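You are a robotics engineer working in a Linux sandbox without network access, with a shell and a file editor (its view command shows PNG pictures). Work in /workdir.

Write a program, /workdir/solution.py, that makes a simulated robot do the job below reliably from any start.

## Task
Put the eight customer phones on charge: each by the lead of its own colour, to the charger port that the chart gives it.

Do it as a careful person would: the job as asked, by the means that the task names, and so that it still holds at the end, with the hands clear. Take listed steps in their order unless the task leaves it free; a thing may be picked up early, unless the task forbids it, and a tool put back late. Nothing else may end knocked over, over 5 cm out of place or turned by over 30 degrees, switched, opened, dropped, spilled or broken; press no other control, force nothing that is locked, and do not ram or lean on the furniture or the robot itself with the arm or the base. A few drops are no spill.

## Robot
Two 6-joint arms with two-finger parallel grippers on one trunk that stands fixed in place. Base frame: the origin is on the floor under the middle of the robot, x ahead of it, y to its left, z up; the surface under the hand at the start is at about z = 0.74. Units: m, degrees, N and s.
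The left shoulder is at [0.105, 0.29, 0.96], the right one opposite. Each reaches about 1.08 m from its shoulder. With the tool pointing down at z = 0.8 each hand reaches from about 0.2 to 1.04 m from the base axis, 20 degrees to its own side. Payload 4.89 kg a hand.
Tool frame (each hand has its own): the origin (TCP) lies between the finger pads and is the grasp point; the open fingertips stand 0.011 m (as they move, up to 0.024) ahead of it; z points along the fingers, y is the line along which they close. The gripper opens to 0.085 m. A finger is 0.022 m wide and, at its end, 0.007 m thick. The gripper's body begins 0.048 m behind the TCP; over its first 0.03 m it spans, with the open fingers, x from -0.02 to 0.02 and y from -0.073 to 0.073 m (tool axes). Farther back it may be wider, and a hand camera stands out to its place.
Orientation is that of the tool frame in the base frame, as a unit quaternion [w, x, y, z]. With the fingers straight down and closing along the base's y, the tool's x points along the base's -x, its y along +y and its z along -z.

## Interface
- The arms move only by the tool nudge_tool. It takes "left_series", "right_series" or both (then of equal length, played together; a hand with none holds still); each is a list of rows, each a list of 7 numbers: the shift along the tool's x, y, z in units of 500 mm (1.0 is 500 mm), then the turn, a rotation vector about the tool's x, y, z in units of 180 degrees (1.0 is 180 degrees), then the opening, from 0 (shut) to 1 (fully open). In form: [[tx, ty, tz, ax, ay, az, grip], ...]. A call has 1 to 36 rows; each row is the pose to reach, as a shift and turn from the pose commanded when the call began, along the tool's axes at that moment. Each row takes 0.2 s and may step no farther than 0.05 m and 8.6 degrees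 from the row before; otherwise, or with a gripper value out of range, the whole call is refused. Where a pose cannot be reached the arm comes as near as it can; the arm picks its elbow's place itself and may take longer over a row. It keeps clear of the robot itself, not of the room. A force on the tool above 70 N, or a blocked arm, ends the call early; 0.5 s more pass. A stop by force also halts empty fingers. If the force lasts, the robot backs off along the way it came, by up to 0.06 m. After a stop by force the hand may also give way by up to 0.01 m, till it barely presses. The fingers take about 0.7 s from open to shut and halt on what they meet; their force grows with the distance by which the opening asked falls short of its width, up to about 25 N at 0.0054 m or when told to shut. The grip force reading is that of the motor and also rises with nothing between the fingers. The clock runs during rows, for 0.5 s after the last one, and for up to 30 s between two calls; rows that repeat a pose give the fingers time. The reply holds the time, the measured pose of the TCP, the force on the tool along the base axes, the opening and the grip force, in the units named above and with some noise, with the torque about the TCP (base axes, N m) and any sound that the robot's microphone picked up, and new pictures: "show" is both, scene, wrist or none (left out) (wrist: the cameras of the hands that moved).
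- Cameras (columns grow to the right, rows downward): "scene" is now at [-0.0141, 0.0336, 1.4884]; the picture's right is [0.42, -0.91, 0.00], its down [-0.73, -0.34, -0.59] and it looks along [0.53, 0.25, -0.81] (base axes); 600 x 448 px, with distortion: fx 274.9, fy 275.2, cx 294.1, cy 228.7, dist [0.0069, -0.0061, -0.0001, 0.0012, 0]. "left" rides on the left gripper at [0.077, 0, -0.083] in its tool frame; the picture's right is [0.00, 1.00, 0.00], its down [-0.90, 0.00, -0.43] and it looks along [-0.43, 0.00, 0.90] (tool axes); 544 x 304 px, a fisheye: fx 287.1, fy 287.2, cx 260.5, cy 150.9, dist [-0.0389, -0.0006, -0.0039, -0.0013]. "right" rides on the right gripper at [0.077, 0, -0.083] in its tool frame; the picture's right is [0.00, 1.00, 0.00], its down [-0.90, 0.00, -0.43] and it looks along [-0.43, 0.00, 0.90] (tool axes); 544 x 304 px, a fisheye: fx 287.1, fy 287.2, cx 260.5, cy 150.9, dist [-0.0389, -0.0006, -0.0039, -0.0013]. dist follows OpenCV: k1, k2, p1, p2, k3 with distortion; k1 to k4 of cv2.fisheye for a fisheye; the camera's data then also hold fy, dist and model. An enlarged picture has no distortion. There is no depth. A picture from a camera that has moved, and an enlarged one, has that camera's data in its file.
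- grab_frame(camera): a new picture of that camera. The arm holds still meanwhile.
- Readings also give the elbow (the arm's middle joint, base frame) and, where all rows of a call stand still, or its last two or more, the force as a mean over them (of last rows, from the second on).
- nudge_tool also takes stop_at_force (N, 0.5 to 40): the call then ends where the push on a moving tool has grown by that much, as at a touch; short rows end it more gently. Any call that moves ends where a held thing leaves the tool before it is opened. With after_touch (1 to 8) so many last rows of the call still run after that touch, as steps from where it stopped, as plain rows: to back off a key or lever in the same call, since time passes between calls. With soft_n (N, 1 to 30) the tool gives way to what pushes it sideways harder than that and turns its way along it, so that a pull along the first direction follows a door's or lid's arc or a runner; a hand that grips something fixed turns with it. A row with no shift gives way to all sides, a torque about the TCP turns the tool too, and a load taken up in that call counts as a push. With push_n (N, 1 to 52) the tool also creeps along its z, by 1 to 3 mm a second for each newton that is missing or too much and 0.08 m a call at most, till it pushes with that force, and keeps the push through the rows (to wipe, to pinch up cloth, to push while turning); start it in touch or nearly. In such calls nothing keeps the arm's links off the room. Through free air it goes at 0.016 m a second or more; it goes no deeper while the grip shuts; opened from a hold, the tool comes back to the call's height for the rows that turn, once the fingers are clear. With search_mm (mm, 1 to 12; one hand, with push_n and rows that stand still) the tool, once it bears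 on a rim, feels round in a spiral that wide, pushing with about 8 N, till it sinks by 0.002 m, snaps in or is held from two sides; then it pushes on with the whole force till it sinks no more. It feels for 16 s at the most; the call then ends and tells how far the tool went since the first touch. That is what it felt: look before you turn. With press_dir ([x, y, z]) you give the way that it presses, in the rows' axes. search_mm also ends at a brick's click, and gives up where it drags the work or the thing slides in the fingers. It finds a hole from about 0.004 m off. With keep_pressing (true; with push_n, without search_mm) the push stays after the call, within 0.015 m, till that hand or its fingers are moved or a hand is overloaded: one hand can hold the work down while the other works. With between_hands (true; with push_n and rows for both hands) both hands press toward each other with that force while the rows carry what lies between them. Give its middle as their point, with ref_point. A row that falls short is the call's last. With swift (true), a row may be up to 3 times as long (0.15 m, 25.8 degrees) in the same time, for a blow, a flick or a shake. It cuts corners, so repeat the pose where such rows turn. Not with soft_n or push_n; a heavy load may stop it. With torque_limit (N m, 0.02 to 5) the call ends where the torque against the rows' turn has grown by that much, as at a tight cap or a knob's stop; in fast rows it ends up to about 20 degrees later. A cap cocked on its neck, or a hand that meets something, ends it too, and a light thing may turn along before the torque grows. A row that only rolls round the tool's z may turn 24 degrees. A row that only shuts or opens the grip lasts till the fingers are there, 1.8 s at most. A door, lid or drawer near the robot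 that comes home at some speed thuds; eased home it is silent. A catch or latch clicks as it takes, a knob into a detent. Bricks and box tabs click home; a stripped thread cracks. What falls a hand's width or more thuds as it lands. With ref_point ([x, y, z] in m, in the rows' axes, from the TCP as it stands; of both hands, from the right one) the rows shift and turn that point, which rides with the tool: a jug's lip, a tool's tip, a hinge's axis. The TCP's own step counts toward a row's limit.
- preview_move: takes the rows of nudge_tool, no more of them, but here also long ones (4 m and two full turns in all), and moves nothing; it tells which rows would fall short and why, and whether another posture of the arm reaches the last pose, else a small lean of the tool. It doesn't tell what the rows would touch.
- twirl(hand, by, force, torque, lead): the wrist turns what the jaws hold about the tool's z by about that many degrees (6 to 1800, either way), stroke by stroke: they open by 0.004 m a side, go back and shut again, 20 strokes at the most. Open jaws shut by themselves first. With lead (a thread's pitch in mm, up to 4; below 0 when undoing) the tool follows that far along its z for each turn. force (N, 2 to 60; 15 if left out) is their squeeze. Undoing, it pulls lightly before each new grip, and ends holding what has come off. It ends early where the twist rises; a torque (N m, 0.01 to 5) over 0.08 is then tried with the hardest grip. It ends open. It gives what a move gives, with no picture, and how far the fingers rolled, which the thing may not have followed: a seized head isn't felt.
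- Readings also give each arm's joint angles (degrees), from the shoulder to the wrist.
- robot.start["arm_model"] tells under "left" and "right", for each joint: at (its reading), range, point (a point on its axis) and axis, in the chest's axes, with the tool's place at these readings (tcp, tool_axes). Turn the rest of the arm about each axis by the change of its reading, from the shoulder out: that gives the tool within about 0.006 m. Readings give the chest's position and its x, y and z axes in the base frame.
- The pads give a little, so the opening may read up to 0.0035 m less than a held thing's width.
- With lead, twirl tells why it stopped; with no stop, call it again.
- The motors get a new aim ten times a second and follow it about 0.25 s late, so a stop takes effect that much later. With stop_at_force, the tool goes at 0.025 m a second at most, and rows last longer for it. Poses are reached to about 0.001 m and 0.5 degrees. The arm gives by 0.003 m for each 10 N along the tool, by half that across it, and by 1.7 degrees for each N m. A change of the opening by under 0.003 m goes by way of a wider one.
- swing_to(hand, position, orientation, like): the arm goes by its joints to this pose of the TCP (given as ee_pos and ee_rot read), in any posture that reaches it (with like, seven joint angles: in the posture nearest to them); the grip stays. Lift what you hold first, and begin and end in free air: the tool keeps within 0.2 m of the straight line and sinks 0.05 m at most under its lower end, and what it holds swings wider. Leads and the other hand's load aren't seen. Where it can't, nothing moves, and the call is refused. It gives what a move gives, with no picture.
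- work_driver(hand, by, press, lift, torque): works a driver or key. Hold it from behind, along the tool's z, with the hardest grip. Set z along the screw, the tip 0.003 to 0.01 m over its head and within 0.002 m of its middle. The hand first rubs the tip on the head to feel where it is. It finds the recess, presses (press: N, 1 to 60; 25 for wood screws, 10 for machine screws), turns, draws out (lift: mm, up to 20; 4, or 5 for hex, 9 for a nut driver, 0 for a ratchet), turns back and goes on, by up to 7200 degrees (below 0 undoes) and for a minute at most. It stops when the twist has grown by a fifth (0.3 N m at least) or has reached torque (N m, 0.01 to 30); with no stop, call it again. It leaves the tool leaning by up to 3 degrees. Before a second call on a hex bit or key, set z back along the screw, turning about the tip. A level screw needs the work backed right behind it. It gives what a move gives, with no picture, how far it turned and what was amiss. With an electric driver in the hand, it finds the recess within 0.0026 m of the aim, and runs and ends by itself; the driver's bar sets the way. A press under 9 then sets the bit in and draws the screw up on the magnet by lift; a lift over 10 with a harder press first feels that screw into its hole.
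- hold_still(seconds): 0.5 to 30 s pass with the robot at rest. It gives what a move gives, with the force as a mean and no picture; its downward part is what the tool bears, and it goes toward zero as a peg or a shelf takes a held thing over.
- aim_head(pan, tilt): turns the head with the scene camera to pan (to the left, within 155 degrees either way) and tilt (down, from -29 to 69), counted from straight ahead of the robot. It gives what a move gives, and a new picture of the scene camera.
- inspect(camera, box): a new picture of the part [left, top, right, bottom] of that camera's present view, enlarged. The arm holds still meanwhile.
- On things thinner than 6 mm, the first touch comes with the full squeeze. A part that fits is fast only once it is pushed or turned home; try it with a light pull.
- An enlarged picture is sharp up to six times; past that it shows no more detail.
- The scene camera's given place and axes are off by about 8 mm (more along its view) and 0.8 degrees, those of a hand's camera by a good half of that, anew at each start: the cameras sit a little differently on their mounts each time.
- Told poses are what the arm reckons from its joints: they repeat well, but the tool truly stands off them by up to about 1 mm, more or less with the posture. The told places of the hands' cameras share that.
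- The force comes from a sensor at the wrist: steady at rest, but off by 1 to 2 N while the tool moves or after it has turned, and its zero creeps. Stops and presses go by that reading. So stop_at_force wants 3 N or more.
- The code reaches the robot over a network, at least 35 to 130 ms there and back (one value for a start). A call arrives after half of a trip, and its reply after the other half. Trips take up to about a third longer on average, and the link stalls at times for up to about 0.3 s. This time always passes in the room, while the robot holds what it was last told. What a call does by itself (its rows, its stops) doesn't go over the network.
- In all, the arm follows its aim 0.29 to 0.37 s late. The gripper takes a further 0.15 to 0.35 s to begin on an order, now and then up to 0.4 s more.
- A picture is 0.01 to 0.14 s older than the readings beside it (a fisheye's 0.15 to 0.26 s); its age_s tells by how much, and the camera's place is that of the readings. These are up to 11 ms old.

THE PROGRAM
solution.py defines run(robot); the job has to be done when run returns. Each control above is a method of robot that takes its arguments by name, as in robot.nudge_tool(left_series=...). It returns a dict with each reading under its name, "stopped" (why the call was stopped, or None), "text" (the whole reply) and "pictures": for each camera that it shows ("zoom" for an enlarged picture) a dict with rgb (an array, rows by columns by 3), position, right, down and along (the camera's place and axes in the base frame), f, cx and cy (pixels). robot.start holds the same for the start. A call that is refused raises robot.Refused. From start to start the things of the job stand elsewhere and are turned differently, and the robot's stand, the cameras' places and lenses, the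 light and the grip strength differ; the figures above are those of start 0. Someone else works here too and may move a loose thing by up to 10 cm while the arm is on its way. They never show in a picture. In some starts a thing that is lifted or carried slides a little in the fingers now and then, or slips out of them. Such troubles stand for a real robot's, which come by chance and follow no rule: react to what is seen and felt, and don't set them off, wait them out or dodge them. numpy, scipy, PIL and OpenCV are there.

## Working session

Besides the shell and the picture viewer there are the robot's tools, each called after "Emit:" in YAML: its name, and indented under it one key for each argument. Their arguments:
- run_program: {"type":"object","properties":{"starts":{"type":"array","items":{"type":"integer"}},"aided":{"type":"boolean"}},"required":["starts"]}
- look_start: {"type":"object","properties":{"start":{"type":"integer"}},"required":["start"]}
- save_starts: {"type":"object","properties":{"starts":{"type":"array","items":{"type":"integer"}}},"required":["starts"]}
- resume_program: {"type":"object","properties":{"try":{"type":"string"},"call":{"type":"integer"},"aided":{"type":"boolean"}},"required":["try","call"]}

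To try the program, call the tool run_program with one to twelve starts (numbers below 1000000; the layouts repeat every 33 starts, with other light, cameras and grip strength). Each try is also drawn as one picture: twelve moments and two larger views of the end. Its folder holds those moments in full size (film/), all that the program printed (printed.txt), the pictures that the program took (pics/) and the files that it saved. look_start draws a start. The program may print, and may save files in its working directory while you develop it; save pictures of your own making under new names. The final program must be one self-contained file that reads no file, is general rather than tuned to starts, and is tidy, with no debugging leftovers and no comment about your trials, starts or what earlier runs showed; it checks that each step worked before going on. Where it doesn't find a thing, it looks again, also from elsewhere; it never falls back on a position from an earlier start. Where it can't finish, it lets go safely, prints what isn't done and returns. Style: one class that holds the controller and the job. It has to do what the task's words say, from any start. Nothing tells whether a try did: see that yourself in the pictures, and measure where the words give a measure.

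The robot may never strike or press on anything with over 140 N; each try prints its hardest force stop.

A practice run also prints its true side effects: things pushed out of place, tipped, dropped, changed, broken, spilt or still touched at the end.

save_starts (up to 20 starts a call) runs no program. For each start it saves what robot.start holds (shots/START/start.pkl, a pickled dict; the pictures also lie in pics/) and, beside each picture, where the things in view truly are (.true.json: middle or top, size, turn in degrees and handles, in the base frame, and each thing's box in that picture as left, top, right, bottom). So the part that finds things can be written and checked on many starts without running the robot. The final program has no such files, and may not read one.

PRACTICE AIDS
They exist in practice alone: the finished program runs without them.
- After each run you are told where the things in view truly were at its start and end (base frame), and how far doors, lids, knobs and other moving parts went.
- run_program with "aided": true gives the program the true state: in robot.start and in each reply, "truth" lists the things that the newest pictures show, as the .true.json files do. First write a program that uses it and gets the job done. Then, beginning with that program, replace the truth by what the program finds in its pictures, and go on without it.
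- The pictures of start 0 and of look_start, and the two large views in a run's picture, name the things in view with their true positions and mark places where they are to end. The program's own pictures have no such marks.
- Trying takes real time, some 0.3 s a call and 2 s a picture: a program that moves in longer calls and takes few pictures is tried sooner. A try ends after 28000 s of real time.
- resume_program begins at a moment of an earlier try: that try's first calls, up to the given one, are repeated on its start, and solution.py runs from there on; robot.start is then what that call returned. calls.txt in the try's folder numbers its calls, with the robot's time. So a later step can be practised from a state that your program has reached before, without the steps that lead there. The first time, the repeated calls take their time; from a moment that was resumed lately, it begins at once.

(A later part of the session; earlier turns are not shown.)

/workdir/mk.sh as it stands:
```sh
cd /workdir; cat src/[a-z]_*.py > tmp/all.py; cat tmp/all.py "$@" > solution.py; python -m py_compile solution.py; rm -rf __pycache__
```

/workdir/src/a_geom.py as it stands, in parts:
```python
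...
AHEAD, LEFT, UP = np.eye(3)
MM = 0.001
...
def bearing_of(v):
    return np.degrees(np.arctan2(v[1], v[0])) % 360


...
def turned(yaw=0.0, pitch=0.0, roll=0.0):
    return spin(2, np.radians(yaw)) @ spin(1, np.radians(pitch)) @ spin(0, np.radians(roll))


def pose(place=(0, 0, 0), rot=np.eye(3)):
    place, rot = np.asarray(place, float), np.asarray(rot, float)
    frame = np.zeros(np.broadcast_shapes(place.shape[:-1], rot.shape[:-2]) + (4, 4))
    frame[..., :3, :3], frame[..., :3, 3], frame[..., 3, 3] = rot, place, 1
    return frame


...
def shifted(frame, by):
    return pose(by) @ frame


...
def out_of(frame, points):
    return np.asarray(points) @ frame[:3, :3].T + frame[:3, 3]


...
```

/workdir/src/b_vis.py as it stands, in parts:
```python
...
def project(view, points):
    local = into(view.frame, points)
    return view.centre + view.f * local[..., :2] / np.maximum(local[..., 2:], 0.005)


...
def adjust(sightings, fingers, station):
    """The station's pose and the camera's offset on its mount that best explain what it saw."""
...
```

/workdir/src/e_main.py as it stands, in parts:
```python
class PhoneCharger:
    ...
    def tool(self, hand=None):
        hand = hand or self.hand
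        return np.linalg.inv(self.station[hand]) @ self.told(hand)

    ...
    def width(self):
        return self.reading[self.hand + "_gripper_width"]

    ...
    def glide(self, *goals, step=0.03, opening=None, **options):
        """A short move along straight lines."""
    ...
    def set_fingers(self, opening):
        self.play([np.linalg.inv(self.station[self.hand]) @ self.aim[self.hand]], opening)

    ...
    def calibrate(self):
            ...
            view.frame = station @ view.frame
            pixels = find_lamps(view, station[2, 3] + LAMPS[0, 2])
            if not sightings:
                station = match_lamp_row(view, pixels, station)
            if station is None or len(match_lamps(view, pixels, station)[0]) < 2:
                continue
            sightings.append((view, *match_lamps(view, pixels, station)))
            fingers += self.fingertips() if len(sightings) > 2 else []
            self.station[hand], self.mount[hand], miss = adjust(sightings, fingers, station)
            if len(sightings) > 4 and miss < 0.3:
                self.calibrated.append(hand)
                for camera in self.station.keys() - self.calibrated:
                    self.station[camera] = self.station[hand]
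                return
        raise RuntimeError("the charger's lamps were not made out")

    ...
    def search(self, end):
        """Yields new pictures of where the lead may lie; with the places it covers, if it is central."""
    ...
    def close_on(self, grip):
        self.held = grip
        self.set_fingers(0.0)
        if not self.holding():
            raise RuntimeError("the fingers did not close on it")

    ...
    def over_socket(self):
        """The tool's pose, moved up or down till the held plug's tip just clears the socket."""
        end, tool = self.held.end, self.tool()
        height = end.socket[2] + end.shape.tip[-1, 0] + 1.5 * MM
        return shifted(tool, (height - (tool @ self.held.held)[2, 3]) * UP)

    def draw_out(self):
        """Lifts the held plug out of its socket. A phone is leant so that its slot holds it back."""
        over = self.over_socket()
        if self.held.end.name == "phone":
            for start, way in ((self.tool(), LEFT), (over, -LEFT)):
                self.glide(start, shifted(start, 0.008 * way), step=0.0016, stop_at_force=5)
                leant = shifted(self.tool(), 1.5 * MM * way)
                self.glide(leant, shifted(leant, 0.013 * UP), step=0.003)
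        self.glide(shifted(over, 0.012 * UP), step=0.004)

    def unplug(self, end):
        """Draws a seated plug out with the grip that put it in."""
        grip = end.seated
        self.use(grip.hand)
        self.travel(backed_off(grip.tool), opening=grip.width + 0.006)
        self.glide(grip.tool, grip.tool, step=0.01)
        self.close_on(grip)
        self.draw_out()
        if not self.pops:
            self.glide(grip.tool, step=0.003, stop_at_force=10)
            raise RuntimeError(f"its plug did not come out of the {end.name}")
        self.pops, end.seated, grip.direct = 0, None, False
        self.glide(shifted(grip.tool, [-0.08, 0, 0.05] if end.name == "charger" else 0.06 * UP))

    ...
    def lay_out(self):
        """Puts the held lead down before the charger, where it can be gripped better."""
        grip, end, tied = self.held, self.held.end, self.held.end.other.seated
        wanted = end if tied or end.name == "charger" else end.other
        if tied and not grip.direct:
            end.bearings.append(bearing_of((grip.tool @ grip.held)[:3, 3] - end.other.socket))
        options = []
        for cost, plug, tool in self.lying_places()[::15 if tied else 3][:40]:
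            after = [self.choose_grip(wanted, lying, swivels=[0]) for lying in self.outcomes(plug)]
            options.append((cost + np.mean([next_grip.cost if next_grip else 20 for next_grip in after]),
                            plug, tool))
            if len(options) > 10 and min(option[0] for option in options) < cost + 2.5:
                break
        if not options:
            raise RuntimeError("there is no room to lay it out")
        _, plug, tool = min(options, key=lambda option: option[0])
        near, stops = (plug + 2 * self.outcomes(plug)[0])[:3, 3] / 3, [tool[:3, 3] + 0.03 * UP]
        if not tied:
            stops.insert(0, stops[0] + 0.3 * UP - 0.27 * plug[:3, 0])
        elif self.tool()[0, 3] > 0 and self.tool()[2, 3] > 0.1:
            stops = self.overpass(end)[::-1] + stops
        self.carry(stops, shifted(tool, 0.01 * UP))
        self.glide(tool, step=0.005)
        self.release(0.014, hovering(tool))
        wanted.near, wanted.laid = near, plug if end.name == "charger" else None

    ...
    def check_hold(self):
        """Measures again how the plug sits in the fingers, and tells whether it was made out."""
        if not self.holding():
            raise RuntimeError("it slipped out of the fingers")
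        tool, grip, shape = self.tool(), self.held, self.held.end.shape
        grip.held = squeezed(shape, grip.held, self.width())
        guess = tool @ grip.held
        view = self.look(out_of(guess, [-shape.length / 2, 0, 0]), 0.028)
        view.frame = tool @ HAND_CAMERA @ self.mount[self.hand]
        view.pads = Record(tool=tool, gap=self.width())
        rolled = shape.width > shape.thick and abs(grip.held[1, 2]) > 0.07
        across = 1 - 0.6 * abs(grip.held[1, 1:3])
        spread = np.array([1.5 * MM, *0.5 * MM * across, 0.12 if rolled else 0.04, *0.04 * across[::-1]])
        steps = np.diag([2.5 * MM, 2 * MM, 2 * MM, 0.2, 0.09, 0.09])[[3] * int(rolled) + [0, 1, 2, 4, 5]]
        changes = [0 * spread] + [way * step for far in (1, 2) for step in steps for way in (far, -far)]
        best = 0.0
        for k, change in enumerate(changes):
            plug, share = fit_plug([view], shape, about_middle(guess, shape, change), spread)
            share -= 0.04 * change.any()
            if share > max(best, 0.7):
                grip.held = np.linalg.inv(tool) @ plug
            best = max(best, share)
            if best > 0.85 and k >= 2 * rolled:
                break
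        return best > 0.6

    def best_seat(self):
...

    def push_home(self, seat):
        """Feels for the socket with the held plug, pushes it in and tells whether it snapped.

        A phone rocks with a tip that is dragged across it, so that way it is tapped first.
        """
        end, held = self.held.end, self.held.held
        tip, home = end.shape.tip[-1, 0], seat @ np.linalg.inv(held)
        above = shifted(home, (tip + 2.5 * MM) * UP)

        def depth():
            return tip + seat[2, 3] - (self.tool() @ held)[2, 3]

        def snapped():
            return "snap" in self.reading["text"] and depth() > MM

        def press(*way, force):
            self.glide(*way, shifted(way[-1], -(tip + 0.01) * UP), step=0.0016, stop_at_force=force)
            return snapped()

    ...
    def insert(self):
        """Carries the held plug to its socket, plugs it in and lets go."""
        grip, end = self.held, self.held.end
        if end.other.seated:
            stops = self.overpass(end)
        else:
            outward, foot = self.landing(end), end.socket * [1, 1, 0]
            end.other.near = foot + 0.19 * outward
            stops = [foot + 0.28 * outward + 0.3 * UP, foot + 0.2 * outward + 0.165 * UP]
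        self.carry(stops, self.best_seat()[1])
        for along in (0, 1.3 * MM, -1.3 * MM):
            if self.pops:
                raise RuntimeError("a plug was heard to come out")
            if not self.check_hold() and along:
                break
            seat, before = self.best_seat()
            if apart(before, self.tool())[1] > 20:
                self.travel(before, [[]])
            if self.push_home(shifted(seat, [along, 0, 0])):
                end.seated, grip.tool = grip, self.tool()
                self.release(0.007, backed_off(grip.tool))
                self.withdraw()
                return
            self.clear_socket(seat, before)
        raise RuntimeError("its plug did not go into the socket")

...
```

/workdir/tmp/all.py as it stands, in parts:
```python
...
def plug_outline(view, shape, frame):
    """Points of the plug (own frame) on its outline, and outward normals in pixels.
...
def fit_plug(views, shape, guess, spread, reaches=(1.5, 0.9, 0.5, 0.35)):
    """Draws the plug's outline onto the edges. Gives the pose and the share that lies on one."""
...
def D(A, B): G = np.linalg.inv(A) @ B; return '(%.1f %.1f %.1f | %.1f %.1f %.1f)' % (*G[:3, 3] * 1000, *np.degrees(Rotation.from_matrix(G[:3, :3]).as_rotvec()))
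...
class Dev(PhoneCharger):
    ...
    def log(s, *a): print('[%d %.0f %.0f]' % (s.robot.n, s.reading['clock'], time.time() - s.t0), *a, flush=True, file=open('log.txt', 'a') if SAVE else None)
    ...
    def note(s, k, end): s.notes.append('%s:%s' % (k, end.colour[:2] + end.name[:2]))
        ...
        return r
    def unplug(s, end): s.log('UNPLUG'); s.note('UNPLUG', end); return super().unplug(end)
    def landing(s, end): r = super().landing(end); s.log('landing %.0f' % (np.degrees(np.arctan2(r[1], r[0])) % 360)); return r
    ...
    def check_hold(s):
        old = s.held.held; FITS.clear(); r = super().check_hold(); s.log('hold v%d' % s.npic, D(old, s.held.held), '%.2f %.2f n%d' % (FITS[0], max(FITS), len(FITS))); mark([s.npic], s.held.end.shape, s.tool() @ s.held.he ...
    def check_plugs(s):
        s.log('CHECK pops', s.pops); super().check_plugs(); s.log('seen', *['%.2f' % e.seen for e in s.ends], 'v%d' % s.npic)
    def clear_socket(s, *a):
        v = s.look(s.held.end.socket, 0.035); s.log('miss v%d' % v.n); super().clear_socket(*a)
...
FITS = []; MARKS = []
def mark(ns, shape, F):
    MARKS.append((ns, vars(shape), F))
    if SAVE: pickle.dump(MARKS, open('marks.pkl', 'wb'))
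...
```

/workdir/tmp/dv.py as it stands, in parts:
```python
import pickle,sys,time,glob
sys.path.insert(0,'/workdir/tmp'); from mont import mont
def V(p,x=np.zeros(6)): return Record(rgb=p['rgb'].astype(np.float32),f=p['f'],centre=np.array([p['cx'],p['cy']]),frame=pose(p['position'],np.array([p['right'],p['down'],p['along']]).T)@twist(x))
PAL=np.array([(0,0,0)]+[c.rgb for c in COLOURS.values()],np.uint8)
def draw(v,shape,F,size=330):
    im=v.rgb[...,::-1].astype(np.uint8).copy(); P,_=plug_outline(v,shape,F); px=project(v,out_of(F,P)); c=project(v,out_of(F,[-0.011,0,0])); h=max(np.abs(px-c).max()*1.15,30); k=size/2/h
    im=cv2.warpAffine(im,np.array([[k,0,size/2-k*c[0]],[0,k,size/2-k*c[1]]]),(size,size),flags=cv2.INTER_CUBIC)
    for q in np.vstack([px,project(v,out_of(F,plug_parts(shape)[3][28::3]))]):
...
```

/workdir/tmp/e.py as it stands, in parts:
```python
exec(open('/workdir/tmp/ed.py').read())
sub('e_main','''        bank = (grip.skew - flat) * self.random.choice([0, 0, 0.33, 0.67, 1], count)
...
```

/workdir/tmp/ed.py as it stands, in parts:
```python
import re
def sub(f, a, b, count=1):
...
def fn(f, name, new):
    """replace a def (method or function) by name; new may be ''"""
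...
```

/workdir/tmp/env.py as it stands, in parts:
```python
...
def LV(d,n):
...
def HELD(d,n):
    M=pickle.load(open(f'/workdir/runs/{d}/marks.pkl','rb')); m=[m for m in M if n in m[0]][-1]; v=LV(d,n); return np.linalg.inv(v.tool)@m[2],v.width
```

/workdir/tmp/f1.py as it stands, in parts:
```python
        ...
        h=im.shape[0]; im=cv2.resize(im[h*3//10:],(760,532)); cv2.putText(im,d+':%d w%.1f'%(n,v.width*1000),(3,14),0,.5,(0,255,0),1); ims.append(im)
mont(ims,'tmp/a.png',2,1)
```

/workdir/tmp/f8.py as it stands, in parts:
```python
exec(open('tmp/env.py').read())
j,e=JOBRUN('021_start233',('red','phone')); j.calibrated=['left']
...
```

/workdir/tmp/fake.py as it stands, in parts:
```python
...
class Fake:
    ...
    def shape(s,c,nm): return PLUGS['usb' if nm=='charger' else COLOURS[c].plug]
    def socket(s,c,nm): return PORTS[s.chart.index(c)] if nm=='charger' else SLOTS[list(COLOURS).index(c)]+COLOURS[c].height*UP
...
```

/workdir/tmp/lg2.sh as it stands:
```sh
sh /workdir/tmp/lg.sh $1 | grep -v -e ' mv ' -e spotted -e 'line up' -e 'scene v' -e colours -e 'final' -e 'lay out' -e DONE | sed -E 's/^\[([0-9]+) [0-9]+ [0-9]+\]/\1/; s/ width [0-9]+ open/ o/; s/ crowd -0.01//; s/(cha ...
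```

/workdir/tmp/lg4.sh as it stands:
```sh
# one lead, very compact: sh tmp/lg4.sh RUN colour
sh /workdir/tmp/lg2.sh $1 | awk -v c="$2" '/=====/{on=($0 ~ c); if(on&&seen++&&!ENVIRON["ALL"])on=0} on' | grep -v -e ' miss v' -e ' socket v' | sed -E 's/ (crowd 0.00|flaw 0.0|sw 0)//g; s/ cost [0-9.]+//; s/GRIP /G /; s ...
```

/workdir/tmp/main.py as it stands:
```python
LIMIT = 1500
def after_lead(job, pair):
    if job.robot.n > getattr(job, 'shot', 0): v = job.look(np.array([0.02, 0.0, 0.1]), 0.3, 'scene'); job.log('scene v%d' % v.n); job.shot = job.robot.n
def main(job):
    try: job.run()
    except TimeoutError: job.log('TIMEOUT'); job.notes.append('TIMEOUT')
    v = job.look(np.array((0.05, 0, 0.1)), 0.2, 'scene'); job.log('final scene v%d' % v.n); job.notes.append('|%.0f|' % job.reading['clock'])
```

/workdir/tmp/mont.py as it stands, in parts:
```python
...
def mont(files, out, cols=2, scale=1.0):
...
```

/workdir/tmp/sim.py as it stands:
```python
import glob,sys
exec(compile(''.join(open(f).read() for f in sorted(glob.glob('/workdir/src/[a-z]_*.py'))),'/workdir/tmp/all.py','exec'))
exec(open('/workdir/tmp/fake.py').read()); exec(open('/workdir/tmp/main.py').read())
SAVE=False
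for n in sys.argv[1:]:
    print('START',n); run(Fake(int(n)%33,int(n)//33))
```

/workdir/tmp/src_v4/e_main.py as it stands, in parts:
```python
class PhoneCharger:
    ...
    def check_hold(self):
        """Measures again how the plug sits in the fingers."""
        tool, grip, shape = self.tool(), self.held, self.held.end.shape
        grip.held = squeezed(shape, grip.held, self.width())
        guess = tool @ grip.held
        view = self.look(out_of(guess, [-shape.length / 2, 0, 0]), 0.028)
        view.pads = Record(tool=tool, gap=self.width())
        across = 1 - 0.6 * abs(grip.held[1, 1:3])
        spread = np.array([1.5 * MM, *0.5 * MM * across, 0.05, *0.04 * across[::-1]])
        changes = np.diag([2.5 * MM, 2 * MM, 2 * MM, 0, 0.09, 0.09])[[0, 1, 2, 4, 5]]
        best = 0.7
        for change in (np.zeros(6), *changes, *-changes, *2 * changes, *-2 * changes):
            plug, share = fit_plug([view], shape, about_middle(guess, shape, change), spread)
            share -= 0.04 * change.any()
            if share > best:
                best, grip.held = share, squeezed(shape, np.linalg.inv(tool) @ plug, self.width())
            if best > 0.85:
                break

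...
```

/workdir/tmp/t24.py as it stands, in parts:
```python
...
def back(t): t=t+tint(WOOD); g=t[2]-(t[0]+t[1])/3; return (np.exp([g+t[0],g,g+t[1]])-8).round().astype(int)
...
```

```bash
cd /workdir; cat > tmp/e1.py <<'EOF'
exec(open('/workdir/tmp/ed.py').read())
fn('e_main','draw_out','''    def lean(self, start, way):
        """Moves the held plug a little to the side, and tells whether something stopped it."""
        return self.glide(start, shifted(start, 0.009 * way), step=0.0016, stop_at_force=4.5)

    def draw_out(self):
        """Lifts the held plug out of its socket. A phone is leant so that its slot holds it back."""
        over = self.over_socket()
        if self.held.end.name == "phone":
            for start, way in ((self.tool(), LEFT), (over, -LEFT)):
                self.lean(start, way)
                leant = shifted(self.tool(), 1.5 * MM * way)
                self.glide(leant, shifted(leant, 0.013 * UP), step=0.003)
        self.glide(shifted(over, 0.012 * UP), step=0.004)
''')
sub('e_main','''    def push_home(self, seat):
''','''    def sticks(self):
        """Lifts the held plug off the socket, unless the phone comes along: then it goes back.

        A lifted phone is felt by its slot, which stops the plug on both sides.
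        """
        pressed, over = self.tool(), self.over_socket()
        self.glide(over, step=0.004)
        if self.held.end.name == "phone" and self.lean(over, -LEFT) and self.lean(over, LEFT):
            self.glide(over, pressed, step=0.0016, stop_at_force=8)
            return True
        self.glide(over, shifted(over, 0.012 * UP), step=0.004)
        return False

    def push_home(self, seat):
''')
sub('e_main','''        self.draw_out()
        return False
''','''        if not self.sticks():
            return False
        self.set_fingers(self.width() + 4 * MM)
        self.glide(shifted(self.tool(), 4 * MM * UP))
        self.close_on(self.held)
        return press(self.tool(), force=27) or self.sticks()
''')
sub('e_main','''        """Feels for the socket with the held plug, pushes it in and tells whether it snapped.

        A phone rocks with a tip that is dragged across it, so that way it is tapped first.
''','''        """Feels for the socket with the held plug, pushes it in and tells whether it is home.

        A phone rocks with a tip that is dragged across it, so that way it is tapped first.
        A plug that has gone in only partly is gripped higher up and pushed again.
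''')
sub('e_main','''        _, plug, tool = min(options, key=lambda option: option[0])
''','''        _, plug, tool = min(options, key=lambda option: option[0])
        if tied:
            end.bearings.append(bearing_of(plug[:3, 3] - end.other.socket))
''')
sub('z_dev','''    def unplug(s, end)''','''    def sticks(s):
        r = super().sticks()
        if r: s.log('STICKS'); s.note('STICKS', s.held.end)
        return r
    def unplug(s, end)''')
EOF
python tmp/e1.py; sh tmp/lg4.sh 021_start265 white; sh tmp/lg4.sh 021_start265 pink;  sh tmp/lg4.sh 021_start282 pink; sh tmp/lg4.sh 021_start268 pink; sh tmp/lg4.sh 021_start268 white
```

```text
241 ===== white
245 m63 (-115 -54 4.6 | 60 1 -3) .88 ; G d1 s42 x1 flaw .1 k-3
252 hv64 .93 ; T3(.8) ; sv [-.19 -.11] 65
264 m67 (-199 -165 5.3 | 176 1 -5) .79 ; G d1 s42 x1 k-5
270 hv68 .41 ; F7(-19)
282 hv71 .34
282 TROUBLE its plug did not go into the socket
284 RELEASE (-138 -225 7.3 | -157 0 -0) ; sv [-.13 -.22] 72
293 m74 (-103 -212 5.5 | 164 3 -33) .88 ; G d1 s35 x1 k-36
299 hv75 .90 ; T2(-.8)
378 ===== pink ; sv [-.19 .] 94 ; sv [ .19 -.23] 95
386 m97 (236 -117 3.8 | 107 0 -1) .94 ; G d0 s90 x-1 flaw .8 k-1
399 m99 (-168 -151 4.1 | 114 17 -0) .96
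401 m100 (-168 -151 4.1 | 114 17 -0) .95 ; G d1 s42 x1 k-0
408 hv101 .92 ; T4(.5) ; sv [-.19 -.08] 102
421 m104 (-162 -93 5.7 | 172 0 -42) .94 ; G d1 s72 x1 k-42
427 hv105 .76 ; F12(-19)
444 hv108 .80 ; F11(-20)
460 hv111 .78 ; T7(1.8)
471 CHECK pops 0
483 seen 1.00 1.00 1.00 1.00 1.00 1.00 1.00 1.00 1.00 1.00 1.00 1.00 1.00 .95 1.00 .96 v122
485 END seated 16 pics 123 real 1789 lay:blph lay:grph MISS:whph T:its_plug_did_not lay:whph MISS:piph MISS:piph |951|
365 ===== pink
369 m92 (198 -191 3.8 | 85 -0 -1) .91 ; G d1 s42 x1 flaw .8 k-1
376 hv93 .97 ; T3(1.1) ; sv [-.19 -.08] 94
388 m96 (-208 -46 5.6 | 168 -0 -43) .89 ; G d1 s65 x1 flaw .1 k-43
394 hv97 .86 ; F15(-20)
415 hv100 .58
415 TROUBLE its plug did not go into the socket
417 RELEASE (-169 -171 13 | -153 0 -59) ; sv [-.16 -.16] 101
426 m103 (-179 -144 9.7 | -111 -19 111) .54 ; G None ; sv [-.08 -.24] 104
432 m106 (-176 -139 5.6 | -110 2 -57) .75 ; G d1 s42 x1 flaw 1.7 k-50
438 hv107 .90 ; F15(-19)
458 hv110 .91
458 TROUBLE it has shifted in the fingers
460 RELEASE (-153 -188 13 | -126 0 -59) ; sv [-.14 -.18] 111
469 m113 (-111 -151 5.9 | -48 -0 -28) .96 ; G d1 s58 x1 flaw 2.1 k-28
475 hv114 .86 ; T6(-1.4)
485 CHECK pops 0
490 seen 1.00 .89 1.00 .79 1.00 1.00 1.00 1.00 1.00 1.00 1.00 1.00 1.00 .90 1.00 .95 v119
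492 END seated 16 pics 120 real 1846 lay:blph lay:grph lay:puph MISS:piph T:its_plug_did_not lay:piph MISS:piph T:it_has_shifted_in lay:piph |954|
463 ===== pink ; sv [-.19 .] 112 ; sv [ .19 -.23] 113
471 m115 (184 -66 7.6 | 95 1 34) .00 ; G None
475 m117 (222 -64 4.0 | 95 -0 180) .94 ; G d0 s85 x-1 k180
482 RELEASE (-86 -118 4.3 | 75 0 -180) ; sv [-.14 -.32] 118
490 m120 (-115 -366 3.5 | -84 -0 1) .94 ; G d1 s42 x1 flaw 1.1 k1
497 hv121 .80 ; T4(.0) ; sv [-.19 -.08] 122
510 m124 (-117 -32 5.0 | -136 0 -38) .95 ; G d1 s72 x1 flaw .4 k-38
516 hv125 .56 ; F11(-20)
532 TROUBLE a plug was heard to come out
534 RELEASE (-166 -171 14 | -156 0 -59)
537 CHECK pops 1
555 seen 1.00 1.00 1.00 .97 1.00 1.00 1.00 1.00 1.00 1.00 1.00 1.00 1.00 1.00 1.00 1.00 v143 ; sv [-.15 -.16] 144
561 m146 (-119 -137 5.5 | 161 13 28) .92 ; G d1 s42 x1 k36
567 hv147 .84 ; T3(-.4)
574 CHECK pops 0
588 seen 1.00 .99 1.00 .77 1.00 1.00 1.00 1.00 1.00 1.00 1.00 1.00 1.00 1.00 1.00 .97 v161
590 END seated 16 pics 162 real 2151 T:it_has_shifted_in lay:yeph MISS:whph MISS:whph MISS:whph T:its_plug_did_not lay:whph lay:piph MISS:piph T:a_plug_was_heard lay:piph |1131|
285 ===== white ; sv [-.08 -.24] 72
291 m74 (-62 -220 4.5 | 68 0 -2) .97
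293 m75 (-62 -220 4.3 | 68 0 -1) .96
295 m76 (-62 -220 4.4 | 68 0 -5) .94
297 m77 (-62 -220 4.5 | 68 0 -1) .94 ; G d1 s65 x1 k-1
304 hv78 .95 ; T3(1.0) ; sv [-.19 -.11] 79
316 m81 (-156 -124 6.4 | -180 1 96) .81 ; G d1 s58 x1 k96
322 hv82 .85 ; F11(-20)
338 hv85 .86 ; F11(-20)
354 hv88 .88 ; F11(-19)
369 TROUBLE its plug did not go into the socket
371 RELEASE (-140 -234 17 | -136 0 120) ; sv [-.13 -.22] 91
380 m93 (-149 -224 4.8 | -70 -0 3) .93 ; G d1 s58 x1 k3
386 hv94 .82 ; T3(.3)
```

```bash
cd /workdir; cat > tmp/f9.py <<'EOF'
exec(open('tmp/env.py').read())
ims=[]; S=int(sys.argv[2])
for a in sys.argv[3:]:
    d,ns=a.split(':'); M=pickle.load(open(f'runs/{d}/marks.pkl','rb'))
    for n in map(int,ns.split(',')):
        v=LV(d,n); k=S/v.rgb.shape[0]; im=cv2.resize((255*(v.rgb[...,::-1]/255)**.7).astype(np.uint8),(S,S),interpolation=cv2.INTER_CUBIC)
        for m in [m for m in M if n in m[0]][-1:]:
            v.pads=Record(tool=v.tool,gap=1); P,_=plug_outline(v,Record(**m[1]),m[2])
            for p in project(v,out_of(m[2],P))[::2]: cv2.circle(im,tuple(((p+.5)*k).astype(int)),1,(0,255,0),-1)
        cv2.putText(im,d[9:]+':%d'%n,(3,14),0,.5,(0,255,255),1); ims.append(im)
mont(ims,'tmp/a.png',int(sys.argv[1]),1)
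EOF
python tmp/f9.py 4 380 021_start265:68,105 021_start282:97,107 021_start268:125,82 015_start162:32,101 018_start240:56 018_start244:67 017_start166:91 015_start160:139
```

```text
(no output)
```

View /workdir/tmp/a.png

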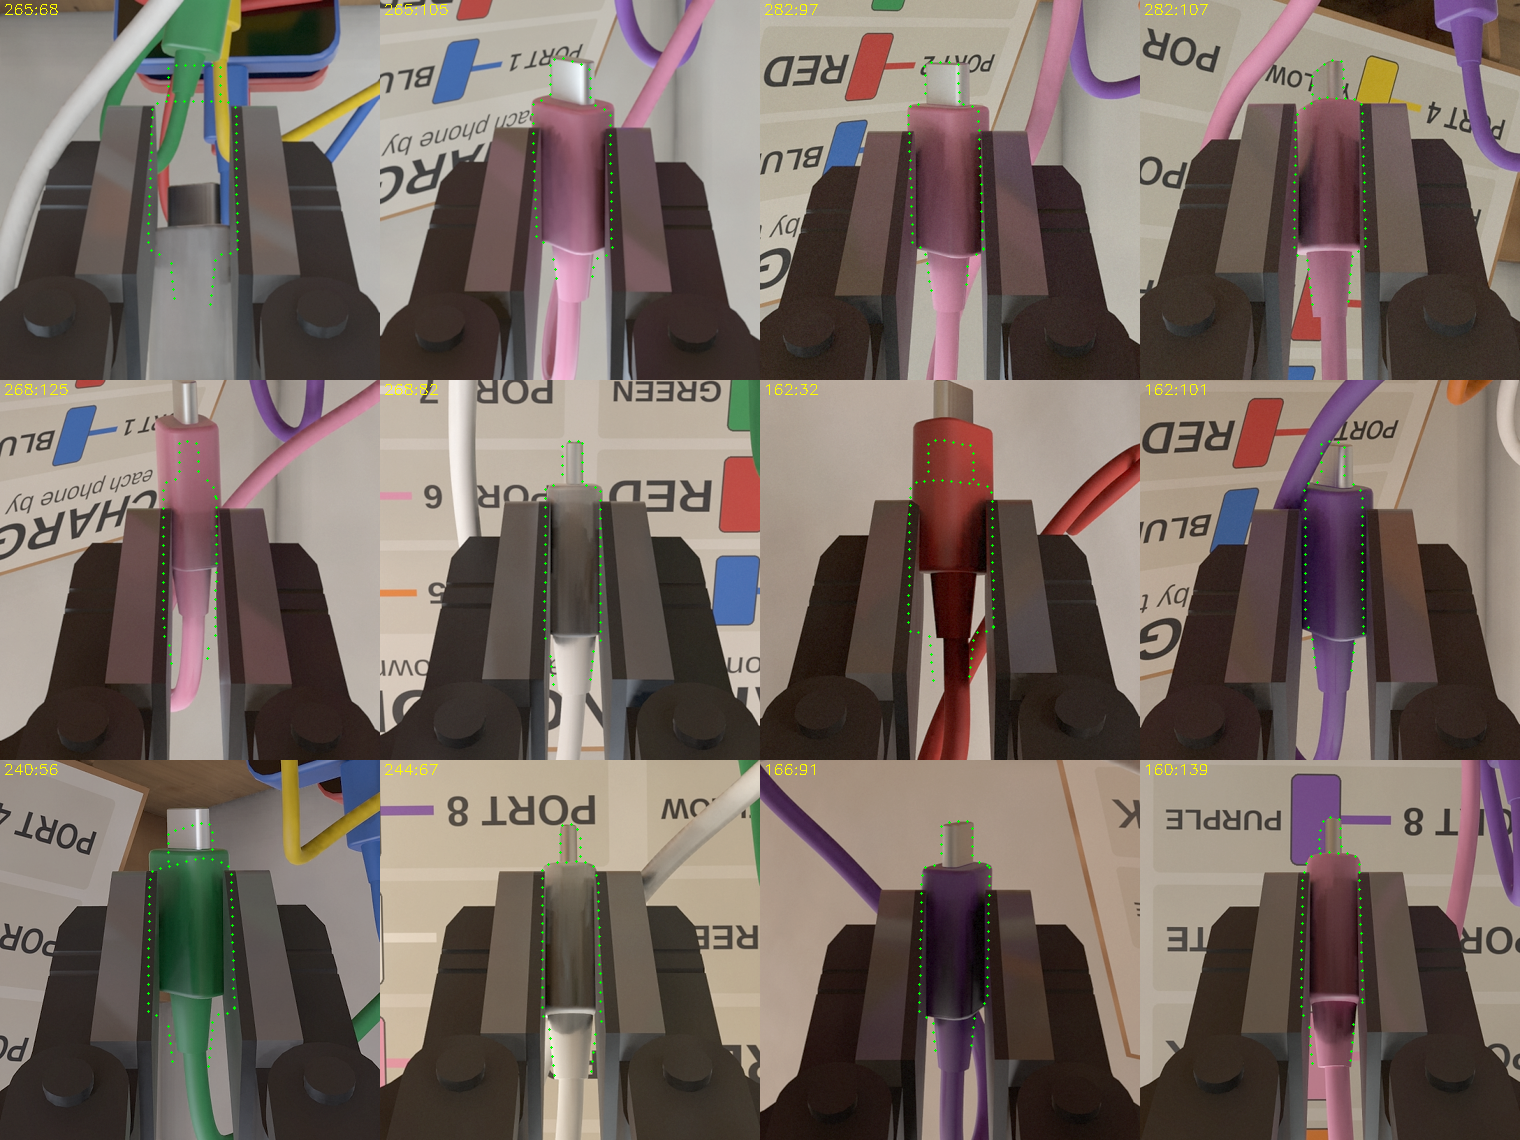

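```bash
cd /workdir; cat > tmp/f10.py <<'EOF'
import pickle,re,numpy as np
R=pickle.load(open('tmp/missrows.pkl','rb'))
for lo,hi in((0,.5),(.5,.6),(.6,.7),(.7,.8),(.8,.85),(.85,.9),(.9,1.1)):
    for e in('charger','phone'):
        r=[x for x in R if lo<=x[5]<hi and x[2]['end']==e and '272' not in x[0] and '270' not in x[0]]
        print(lo,e,len(r),'miss',sum(not x[3] for x in r),end=' | ')
    print()
for x in R:
    if x[2]['end']=='phone' and '272' not in x[0] and '270' not in x[0] and x[1] not in('yellow','orange'):
        L=open('runs/%s/log.txt'%x[0]).read(); i=L.index(x[10]); w=float(re.findall(r' w ([\d.]+)',L[:i])[-1])
        h=[float(t) for t in re.search(r'\((.*)\)',x[10]).group(1).replace('|','').split()]
        if w<9.2 and (abs(h[1])>.9 or x[4]>3):
            p=re.search(r'PUSH (.*)',L[i:]).group(1)
            print(x[0][:3],x[0][9:],x[1][:2],'s%d k%d'%(x[2]['slope'],x[2]['skew']),x[7],x[10].split('hold ')[1],p[:1],p.split('calls ')[1].split('|')[0])
EOF
python tmp/f10.py | sed 's/0\././g'
```

```text
0 charger 0 miss 0 | 0 phone 2 miss 2 | 
.5 charger 1 miss 1 | .5 phone 4 miss 2 | 
.6 charger 0 miss 0 | .6 phone 5 miss 0 | 
.7 charger 9 miss 1 | .7 phone 41 miss 3 | 
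.8 charger 5 miss 0 | .8 phone 42 miss 3 | 
.85 charger 35 miss 0 | .85 phone 109 miss 5 | 
.9 charger 350 miss 12 | .9 phone 202 miss 7 | 
015 137 bl s58 k83 .76 v38 (-.4 .4 -.4 | -22.9 1.8 2.2) .65 .86 n25 F 11 (-2.2 -1.9 -2.3 
015 140 wh s72 k97 .68 v79 (-.0 .0 -.2 | 1.1 .3 .8) .92 .92 n3 T 6 (-.2 2.0 1.2 
015 160 pi s42 k101 .66 v139 (-.6 3.6 .4 | 5.9 .1 -2.6) .64 .80 n25 F 11 (-19.7 2.2 -.8 
017 172 wh s65 k108 .69 v70 (.5 .1 -.2 | -1.2 .6 1.5) .95 .95 n3 T 6 (-.4 2.8 -.2 
017 176 pu s58 k79 .74 v92 (.3 -4.0 .2 | .5 -.7 -.8) .82 .95 n19 T 6 (-.2 -1.4 .5 
017 179 pu s72 k90 .78 v85 (-.6 -2.0 .5 | .7 -.3 -.2) .76 .89 n7 T 6 (-.6 -3.7 -1.0 
017 183 wh s72 k99 .72 v72 (-.3 .1 .2 | -1.8 .0 -.3) .88 .88 n3 T 6 (-.1 2.5 .3 
017 193 pu s72 k87 .82 v150 (.4 .1 -.1 | -3.0 .2 1.1) .93 .93 n3 T 6 (-.8 1.8 .8 
017 196 wh s72 k110 .66 v65 (.5 -.1 -.1 | 2.0 .9 1.2) .90 .91 n3 F 11 (-2.8 -1.3 -.8 
018 183 wh s72 k101 .71 v68 (-.6 -.1 -.2 | -2.1 .9 -.6) .84 .87 n25 T 6 (-.1 1.2 .2 
018 240 wh s85 k95 .69 v74 (3.8 .1 .0 | -1.7 -.3 1.0) .74 .83 n25 T 9 (.6 3.0 .2 
018 240 pu s65 k80 .7 v90 (-1.1 -2.0 .3 | .4 -.3 .3) .83 .94 n7 T 6 (-.8 3.2 .7 
018 244 gr s72 k74 .94 v55 (-.7 -2.0 -.4 | 1.3 -.1 .6) .83 .89 n25 T 6 (-2.1 -3.0 .2 
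018 244 wh s42 k68 .88 v67 (-1.6 4.0 -.2 | -3.5 .0 -.3) .84 .88 n25 F 11 (-2.9 1.2 -2.6 
018 246 pu s65 k89 .82 v129 (-.3 1.1 -.3 | -.5 -.3 5.5) .73 .82 n25 F 11 (-2.4 -.1 -2.0 
018 257 wh s72 k102 .68 v67 (-.5 .0 -.3 | .4 -.1 .7) .97 .97 n3 T 6 (-.3 1.5 .4 
021 264 bl s50 k101 .8 v42 (1.2 -3.8 -.5 | -6.2 1.0 .6) .75 .86 n25 T 2 (-.7 -1.9 .4 
021 268 wh s58 k96 .81 v82 (-.4 4.5 .4 | .3 -.3 1.4) .71 .85 n25 F 11 (-2.1 -.2 .3 
021 268 pi s72 k-38 .95 v125 (.0 .0 .0 | -45.0 -.0 -.0) .47 .56 n25 F 11 (-2.3 -2.3 4.0 
021 271 pu s72 k85 .8 v91 (.2 .1 -.2 | 1.4 .0 .9) .96 .98 n3 T 7 (-.2 1.5 -3.4 
021 282 pi s58 k-28 .96 v114 (.1 4.2 .4 | .3 -.5 2.0) .62 .86 n25 T 6 (-1.4 3.4 -.4 
```

```bash
cd /workdir; python tmp/f9.py 3 500 017_start179:83,84,85 018_start257:65,66,67
```

```text
(no output)
```

View /workdir/tmp/a.png

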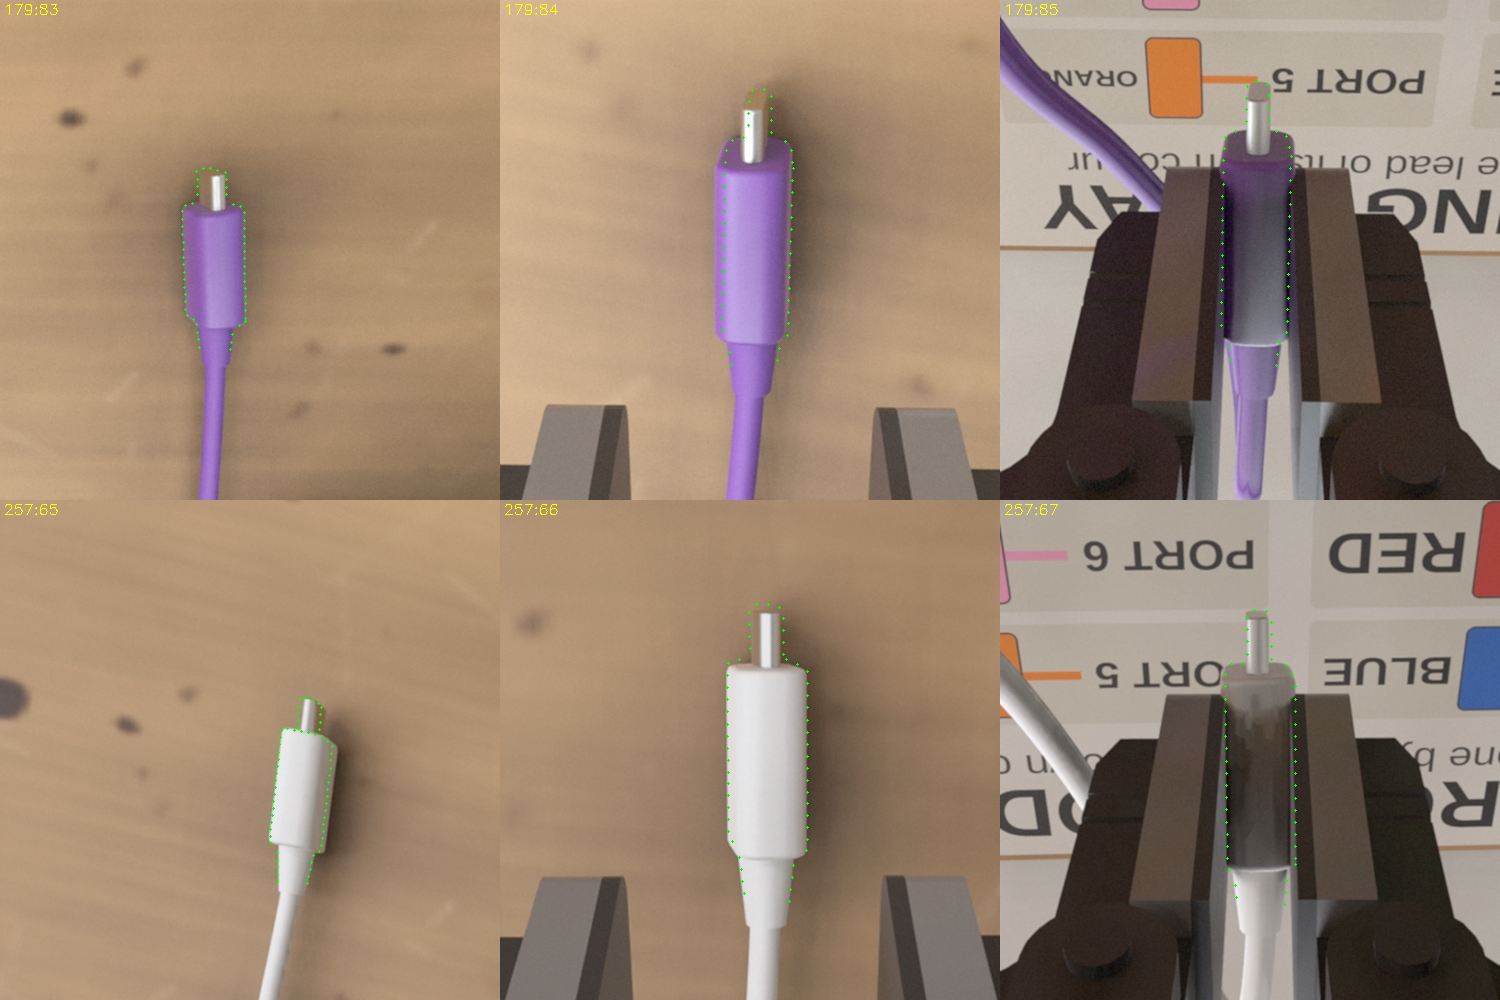

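```bash
cd /workdir; cat > tmp/f11.py <<'EOF'
exec(open('tmp/env.py').read())
S={0:[],45:[],90:[]}
for d in sorted(glob.glob('runs/01[78]_*')+glob.glob('runs/021_*')):
    d=d[5:]
    if d[-3:] in('272','270','246','268','196'): continue
    for ns,sh,F in pickle.load(open(f'runs/{d}/marks.pkl','rb')):
        if len(ns)==2 and abs(sh['width']-.013)<1e-5 and F[2,3]<.012:
            r=abs((np.degrees(np.arctan2(F[2,1],F[2,2]))+90)%180-90); k=0 if r<15 else 45 if r<65 else 90
            if len(S[k])<14: S[k].append(([LV(d,n) for n in ns],F,sh))
spread=np.array([5*MM,5*MM,5*MM,.5,.2,.25])
for w,t,r,l in[(13,7.8,2.55,22),(13,8.5,2.55,22),(13,8.5,3,22),(13,8.5,3.4,22),(13,8.2,2.9,22),(13,8.8,3.2,22),(12.8,8.5,3,22),(13,8.5,3,21.7)]:
    o=[]
    for k in S:
        q=[max(fit_plug(v,Record(**dict(sh,width=w*MM,thick=t*MM,round=r*MM,length=l*MM)),F@pose(rot=turned(roll=a)),spread)[1] for a in(0,-12,12)) for v,F,sh in S[k]]
        o.append(np.mean(q).round(3))
    print(w,t,r,l,*o,flush=True)
EOF
time python tmp/f11.py
```

```text
13 7.8 2.55 22 0.921 0.862 0.806
13 8.5 2.55 22 0.856 0.803 0.838
13 8.5 3 22 0.909 0.857 0.918
13 8.5 3.4 22 0.841 0.787 0.887
13 8.2 2.9 22 0.914 0.859 0.858
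13 8.8 3.2 22 0.895 0.843 0.808
12.8 8.5 3 22 0.828 0.804 0.916
13 8.5 3 21.7 0.926 0.873 0.914
real	0m35.801s
user	0m35.734s
sys	0m0.188s
```

```bash
cd /workdir; sed -i 's/^for w,t,r,l in\[.*\]:/for w,t,r,l in[(13,8.5,2.85,21.8),(13,8.4,2.85,21.8),(13,8.4,3,21.8),(13,8.5,3,21.8),(13.15,8.5,3,21.8),(13.15,8.4,3,21.8),(13,8.5,3,21.5)]:/; s/<14/<24/' tmp/f11.py; python tmp/f11.py; python - <<'EOF'
import pickle,re,collections
R=pickle.load(open('tmp/missrows.pkl','rb')); c=collections.defaultdict(collections.Counter)
for x in R:
    L=open('runs/%s/log.txt'%x[0]).read(); i=L.index(x[10]); w=float(re.findall(r' w ([\d.]+)',L[:i])[-1])
    c['usb' if x[2]['end']=='charger' else 'barrel' if x[1] in('yellow','orange') else 'flat'][round(w*5)/5]+=1
for k in c: print(k,sorted(c[k].items()))
EOF
grep -n "thick" src/*.py | cut -c1-150
```

```text
13 8.5 2.85 21.8 0.905 0.9 0.92
13 8.4 2.85 21.8 0.909 0.905 0.937
13 8.4 3 21.8 0.907 0.907 0.939
13 8.5 3 21.8 0.909 0.908 0.938
13.15 8.5 3 21.8 0.89 0.896 0.93
13.15 8.4 3 21.8 0.894 0.904 0.939
13 8.5 3 21.5 0.876 0.875 0.913
usb [(8.8, 1), (9.2, 1), (14.0, 1), (16.0, 1), (16.4, 1), (16.6, 25), (16.8, 279), (17.0, 10), (17.2, 92)]
flat [(8.4, 50), (8.6, 7), (8.8, 3), (9.0, 1), (10.4, 5), (10.6, 9), (10.8, 141), (11.0, 1), (11.2, 12), (11.6, 1), (12.4, 1), (12.8, 48), (13.0, 1), (13.2, 43)]
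barrel [(8.8, 1), (9.2, 50), (9.4, 6), (10.0, 16), (10.2, 1), (10.4, 27)]
src/a_geom.py:47:# the metal tip, y along the wide side. The tip's sections are (x, width, thickness, rounding);
src/a_geom.py:51:        length=24 * MM, width=17 * MM, thick=9 * MM, round=3 * MM, setback=3 * MM,
src/a_geom.py:54:        length=22 * MM, width=13 * MM, thick=7.8 * MM, round=2.55 * MM, setback=1.8 * MM,
src/a_geom.py:57:        length=22 * MM, width=10 * MM, thick=10 * MM, round=3.6 * MM, setback=1.8 * MM,
src/a_geom.py:61:CABLE = Record(length=22 * MM, width=3.6 * MM, thick=3.6 * MM, round=1.8 * MM, setback=0.0)
src/c_plug.py:56:def ring(x, width, thick, corner):
src/c_plug.py:61:                     np.sign(sin) * (thick / 2 - corner) + corner * sin], -1)
src/c_plug.py:70:    body = np.vstack([ring(x, shape.width - 2 * cut, shape.thick - 2 * cut, shape.round - cut)
src/c_plug.py:120:                    + abs((way * frames[:, :3, 2]).sum(1)) * (shape.thick / 2 - shape.round)
src/d_grip.py:16:    return shape.width * cos + shape.thick * sin - 2 * shape.round * np.minimum(sin, cos)
src/d_grip.py:26:    if shape.width == shape.thick:
src/d_grip.py:34:    if shape.width == shape.thick:
src/e_main.py:87:            halves = abs(end.seats[0, :2, 1:3]) @ [shape.width, shape.thick] / 2
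src/e_main.py:586:        return (max(shape.thick - 2.5 * MM, 0.8 * MM) < self.width()
src/e_main.py:679:        flat = grip.skew if shape.width == shape.thick else 180 * round(grip.skew / 180)
src/e_main.py:782:        rolled = shape.width > shape.thick and abs(grip.held[1, 2]) > 0.07
```

```bash
cd /workdir; cat > tmp/e1.py <<'EOF'
exec(open('/workdir/tmp/ed.py').read())
sub('a_geom','length=22 * MM, width=13 * MM, thick=7.8 * MM, round=2.55 * MM','length=21.85 * MM, width=13 * MM, thick=8.4 * MM, round=3 * MM')
sub('e_main','''            if not self.check_hold() and along:
                break
''','''            self.check_hold()
''')
sub('e_main','''        return best > 0.6
''','''        if best < 0.6:
            raise RuntimeError("it has shifted in the fingers")
''')
sub('e_main','''"""Measures again how the plug sits in the fingers, and tells whether it was made out."""''','''"""Measures again how the plug sits in the fingers."""''')
sub('z_dev','''FITS.clear(); r = super().check_hold(); s.log('hold v%d' % s.npic, D(old, s.held.held), '%.2f %.2f n%d' % (FITS[0], max(FITS), len(FITS))); mark([s.npic], s.held.end.shape, s.tool() @ s.held.held); return r''','''FITS.clear()
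        try: super().check_hold()
        finally:
            if FITS: s.log('hold v%d' % s.npic, D(old, s.held.held), '%.2f %.2f n%d' % (FITS[0], max(FITS), len(FITS))); mark([s.npic], s.held.end.shape, s.tool() @ s.held.held)''')
EOF
python tmp/e1.py; timeout 500 python tmp/sim.py 8 > tmp/o.txt; tail -2 tmp/o.txt | cut -c1-300; sh mk.sh tmp/main.py; cp -r src tmp/src_v10
```

```text
[830 1502 109] final scene v227
[830 1502 109] END seated 0 pics 227 real 109 T:the_charger's_lamps_were T:the_fingers_did_not T:it_has_shifted_in T:the_fingers_did_not T:it_has_shifted_in T:it_has_shifted_in T:the_fingers_did_not T:it_has_shifted_in T:it_has_shifted_in T:it_has_shifted_in T:it_has_shifted_in T:it_has_shifted_in T
```

```bash
cd /workdir; cat tmp/sim.py | cut -c1-260; grep -e adjust -e 'hold v' tmp/o.txt | head -20 | cut -c1-150
```

```text
import glob,sys
exec(compile(''.join(open(f).read() for f in sorted(glob.glob('/workdir/src/[a-z]_*.py'))),'/workdir/tmp/all.py','exec'))
exec(open('/workdir/tmp/fake.py').read()); exec(open('/workdir/tmp/main.py').read())
SAVE=False
for n in sys.argv[1:]:
    print('START',n); run(Fake(int(n)%33,int(n)//33))
[6 13 3]  adjust [8] 0.01 (680.8 305.4 743.9 | 0.0 0.0 0.1) (0.0 0.0 0.0 | 0.0 0.0 0.0)
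[8 17 3]  adjust [8, 5] 0.03 (676.5 304.8 742.4 | 0.0 0.0 0.3) (0.8 3.1 1.8 | -0.1 0.2 -0.2)
[12 19 3]  adjust [8, 5, 5] 0.21 (681.6 302.8 739.7 | 0.0 0.0 -1.8) (-0.4 2.9 3.5 | 0.7 0.4 2.0)
[16 23 4]  adjust [8, 5, 5, 4] 0.29 (683.1 302.6 739.1 | 0.0 0.0 -2.3) (0.0 3.2 3.6 | 1.0 0.3 2.4)
[20 30 4]  adjust [8, 5, 5, 4, 6] 0.38 (679.0 304.3 739.6 | 0.0 0.0 -0.9) (1.5 3.3 5.6 | 0.3 0.0 1.3)
[24 32 4]  adjust [8, 5, 5, 4, 6, 4] 0.35 (678.1 303.8 740.4 | 0.0 0.0 -0.5) (1.3 2.7 3.8 | 0.1 0.2 0.9)
[28 36 5]  adjust [8, 5, 5, 4, 6, 4, 6] 0.66 (679.3 303.3 740.7 | 0.0 0.0 -1.3) (-0.3 4.0 3.3 | 0.5 0.4 1.8)
[32 39 5]  adjust [8, 5, 5, 4, 6, 4, 6, 5] 0.81 (678.9 303.5 741.1 | 0.0 0.0 -1.2) (-0.8 4.4 3.2 | 0.5 0.5 1.5)
[36 41 6]  adjust [8, 5, 5, 4, 6, 4, 6, 5, 5] 0.99 (678.7 303.6 740.6 | 0.0 0.0 -1.1) (-0.9 3.7 3.6 | 0.3 0.5 1.7)
[39 50 6]  adjust [8] 0.01 (679.5 307.6 739.3 | 0.0 0.0 -0.4) (-0.0 0.0 0.0 | -0.0 -0.1 -0.0)
[41 52 6]  adjust [8, 4] 0.01 (677.2 308.5 741.4 | 0.0 0.0 -0.2) (0.2 -1.9 -2.8 | -0.1 -0.1 -0.2)
[45 55 6]  adjust [8, 4, 4] 0.40 (688.8 304.2 740.8 | 0.0 0.0 7.0) (-4.0 -6.3 -3.0 | -2.6 1.1 -6.8)
[49 58 6]  adjust [8, 4, 4, 4] 0.44 (687.0 302.1 742.2 | 0.0 0.0 5.8) (-7.7 -4.0 -3.6 | -2.1 1.2 -5.8)
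[53 60 7]  adjust [8, 4, 4, 4, 5] 1.03 (683.9 302.7 740.8 | 0.0 0.0 5.3) (-4.8 -5.8 -8.4 | -1.8 0.7 -5.3)
[57 63 7]  adjust [8, 4, 4, 4, 5, 4] 1.10 (683.5 303.1 742.2 | 0.0 0.0 5.2) (-5.4 -5.4 -8.0 | -1.8 0.8 -5.2)
[61 65 8]  adjust [8, 4, 4, 4, 5, 4, 5] 1.29 (681.8 303.2 742.4 | 0.0 0.0 4.9) (-4.1 -3.8 -7.1 | -1.2 0.6 -5.0)
[65 67 8]  adjust [8, 4, 4, 4, 5, 4, 5, 4] 1.21 (683.3 303.7 742.3 | 0.0 0.0 5.7) (-4.0 -3.4 -5.7 | -1.4 0.8 -5.9)
[69 69 9]  adjust [8, 4, 4, 4, 5, 4, 5, 4, 5] 1.38 (681.3 304.1 741.5 | 0.0 0.0 4.7) (-2.9 -3.6 -6.7 | -1.1 0.5 -4.9)
[75 79 11]  adjust [8] 0.01 (674.4 305.3 743.8 | 0.0 0.0 0.1) (-0.0 -0.0 0.0 | 0.1 0.0 0.0)
[77 83 11]  adjust [8, 4] 0.01 (675.8 301.8 742.4 | 0.0 0.0 -0.0) (-0.0 3.6 1.6 | 0.1 -0.0 0.2)
```

```bash
cd /workdir; cat > tmp/e1.py <<'EOF'
exec(open('/workdir/tmp/ed.py').read())
sub('e_main','''            self.station[hand], self.mount[hand], miss = adjust(sightings, fingers, station)
            if len(sightings) > 4 and miss < 0.3:
''','''            enough = len(sightings) > 4
            self.station[hand], self.mount[hand], miss = adjust(
                sightings, fingers if enough else [], station)
            if enough and miss < 0.03 * len(sightings):
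''')
EOF
python tmp/e1.py; sed -n 47,53p tmp/fake.py | cut -c1-330
```

```text
        return s.reply(stopped)
    def inspect(s,camera,box):
        s.pics+=1; L=s.lens[camera]; told=view_of(L).told if camera=='scene' else s.T[camera]@HAND_CAMERA
        assert min(box)>=0 and box[2]<=L['rgb'].shape[1] and box[3]<=L['rgb'].shape[0],box
        c=(np.array(box,float).reshape(2,2)-[L['cx'],L['cy']])/L['f']
        if camera!='scene': r=np.linalg.norm(c,axis=1,keepdims=True); c*=np.tan(r*(1+.04*r*r))/r
        f=544/(c[1]-c[0]).max(); cen=272-f*c.mean(0); v=Record(f=f,centre=cen,frame=np.linalg.inv(s.S)@told@s.mount[camera]); im=np.zeros((1632,1632,3),np.uint8); im[:]=WOOD
```

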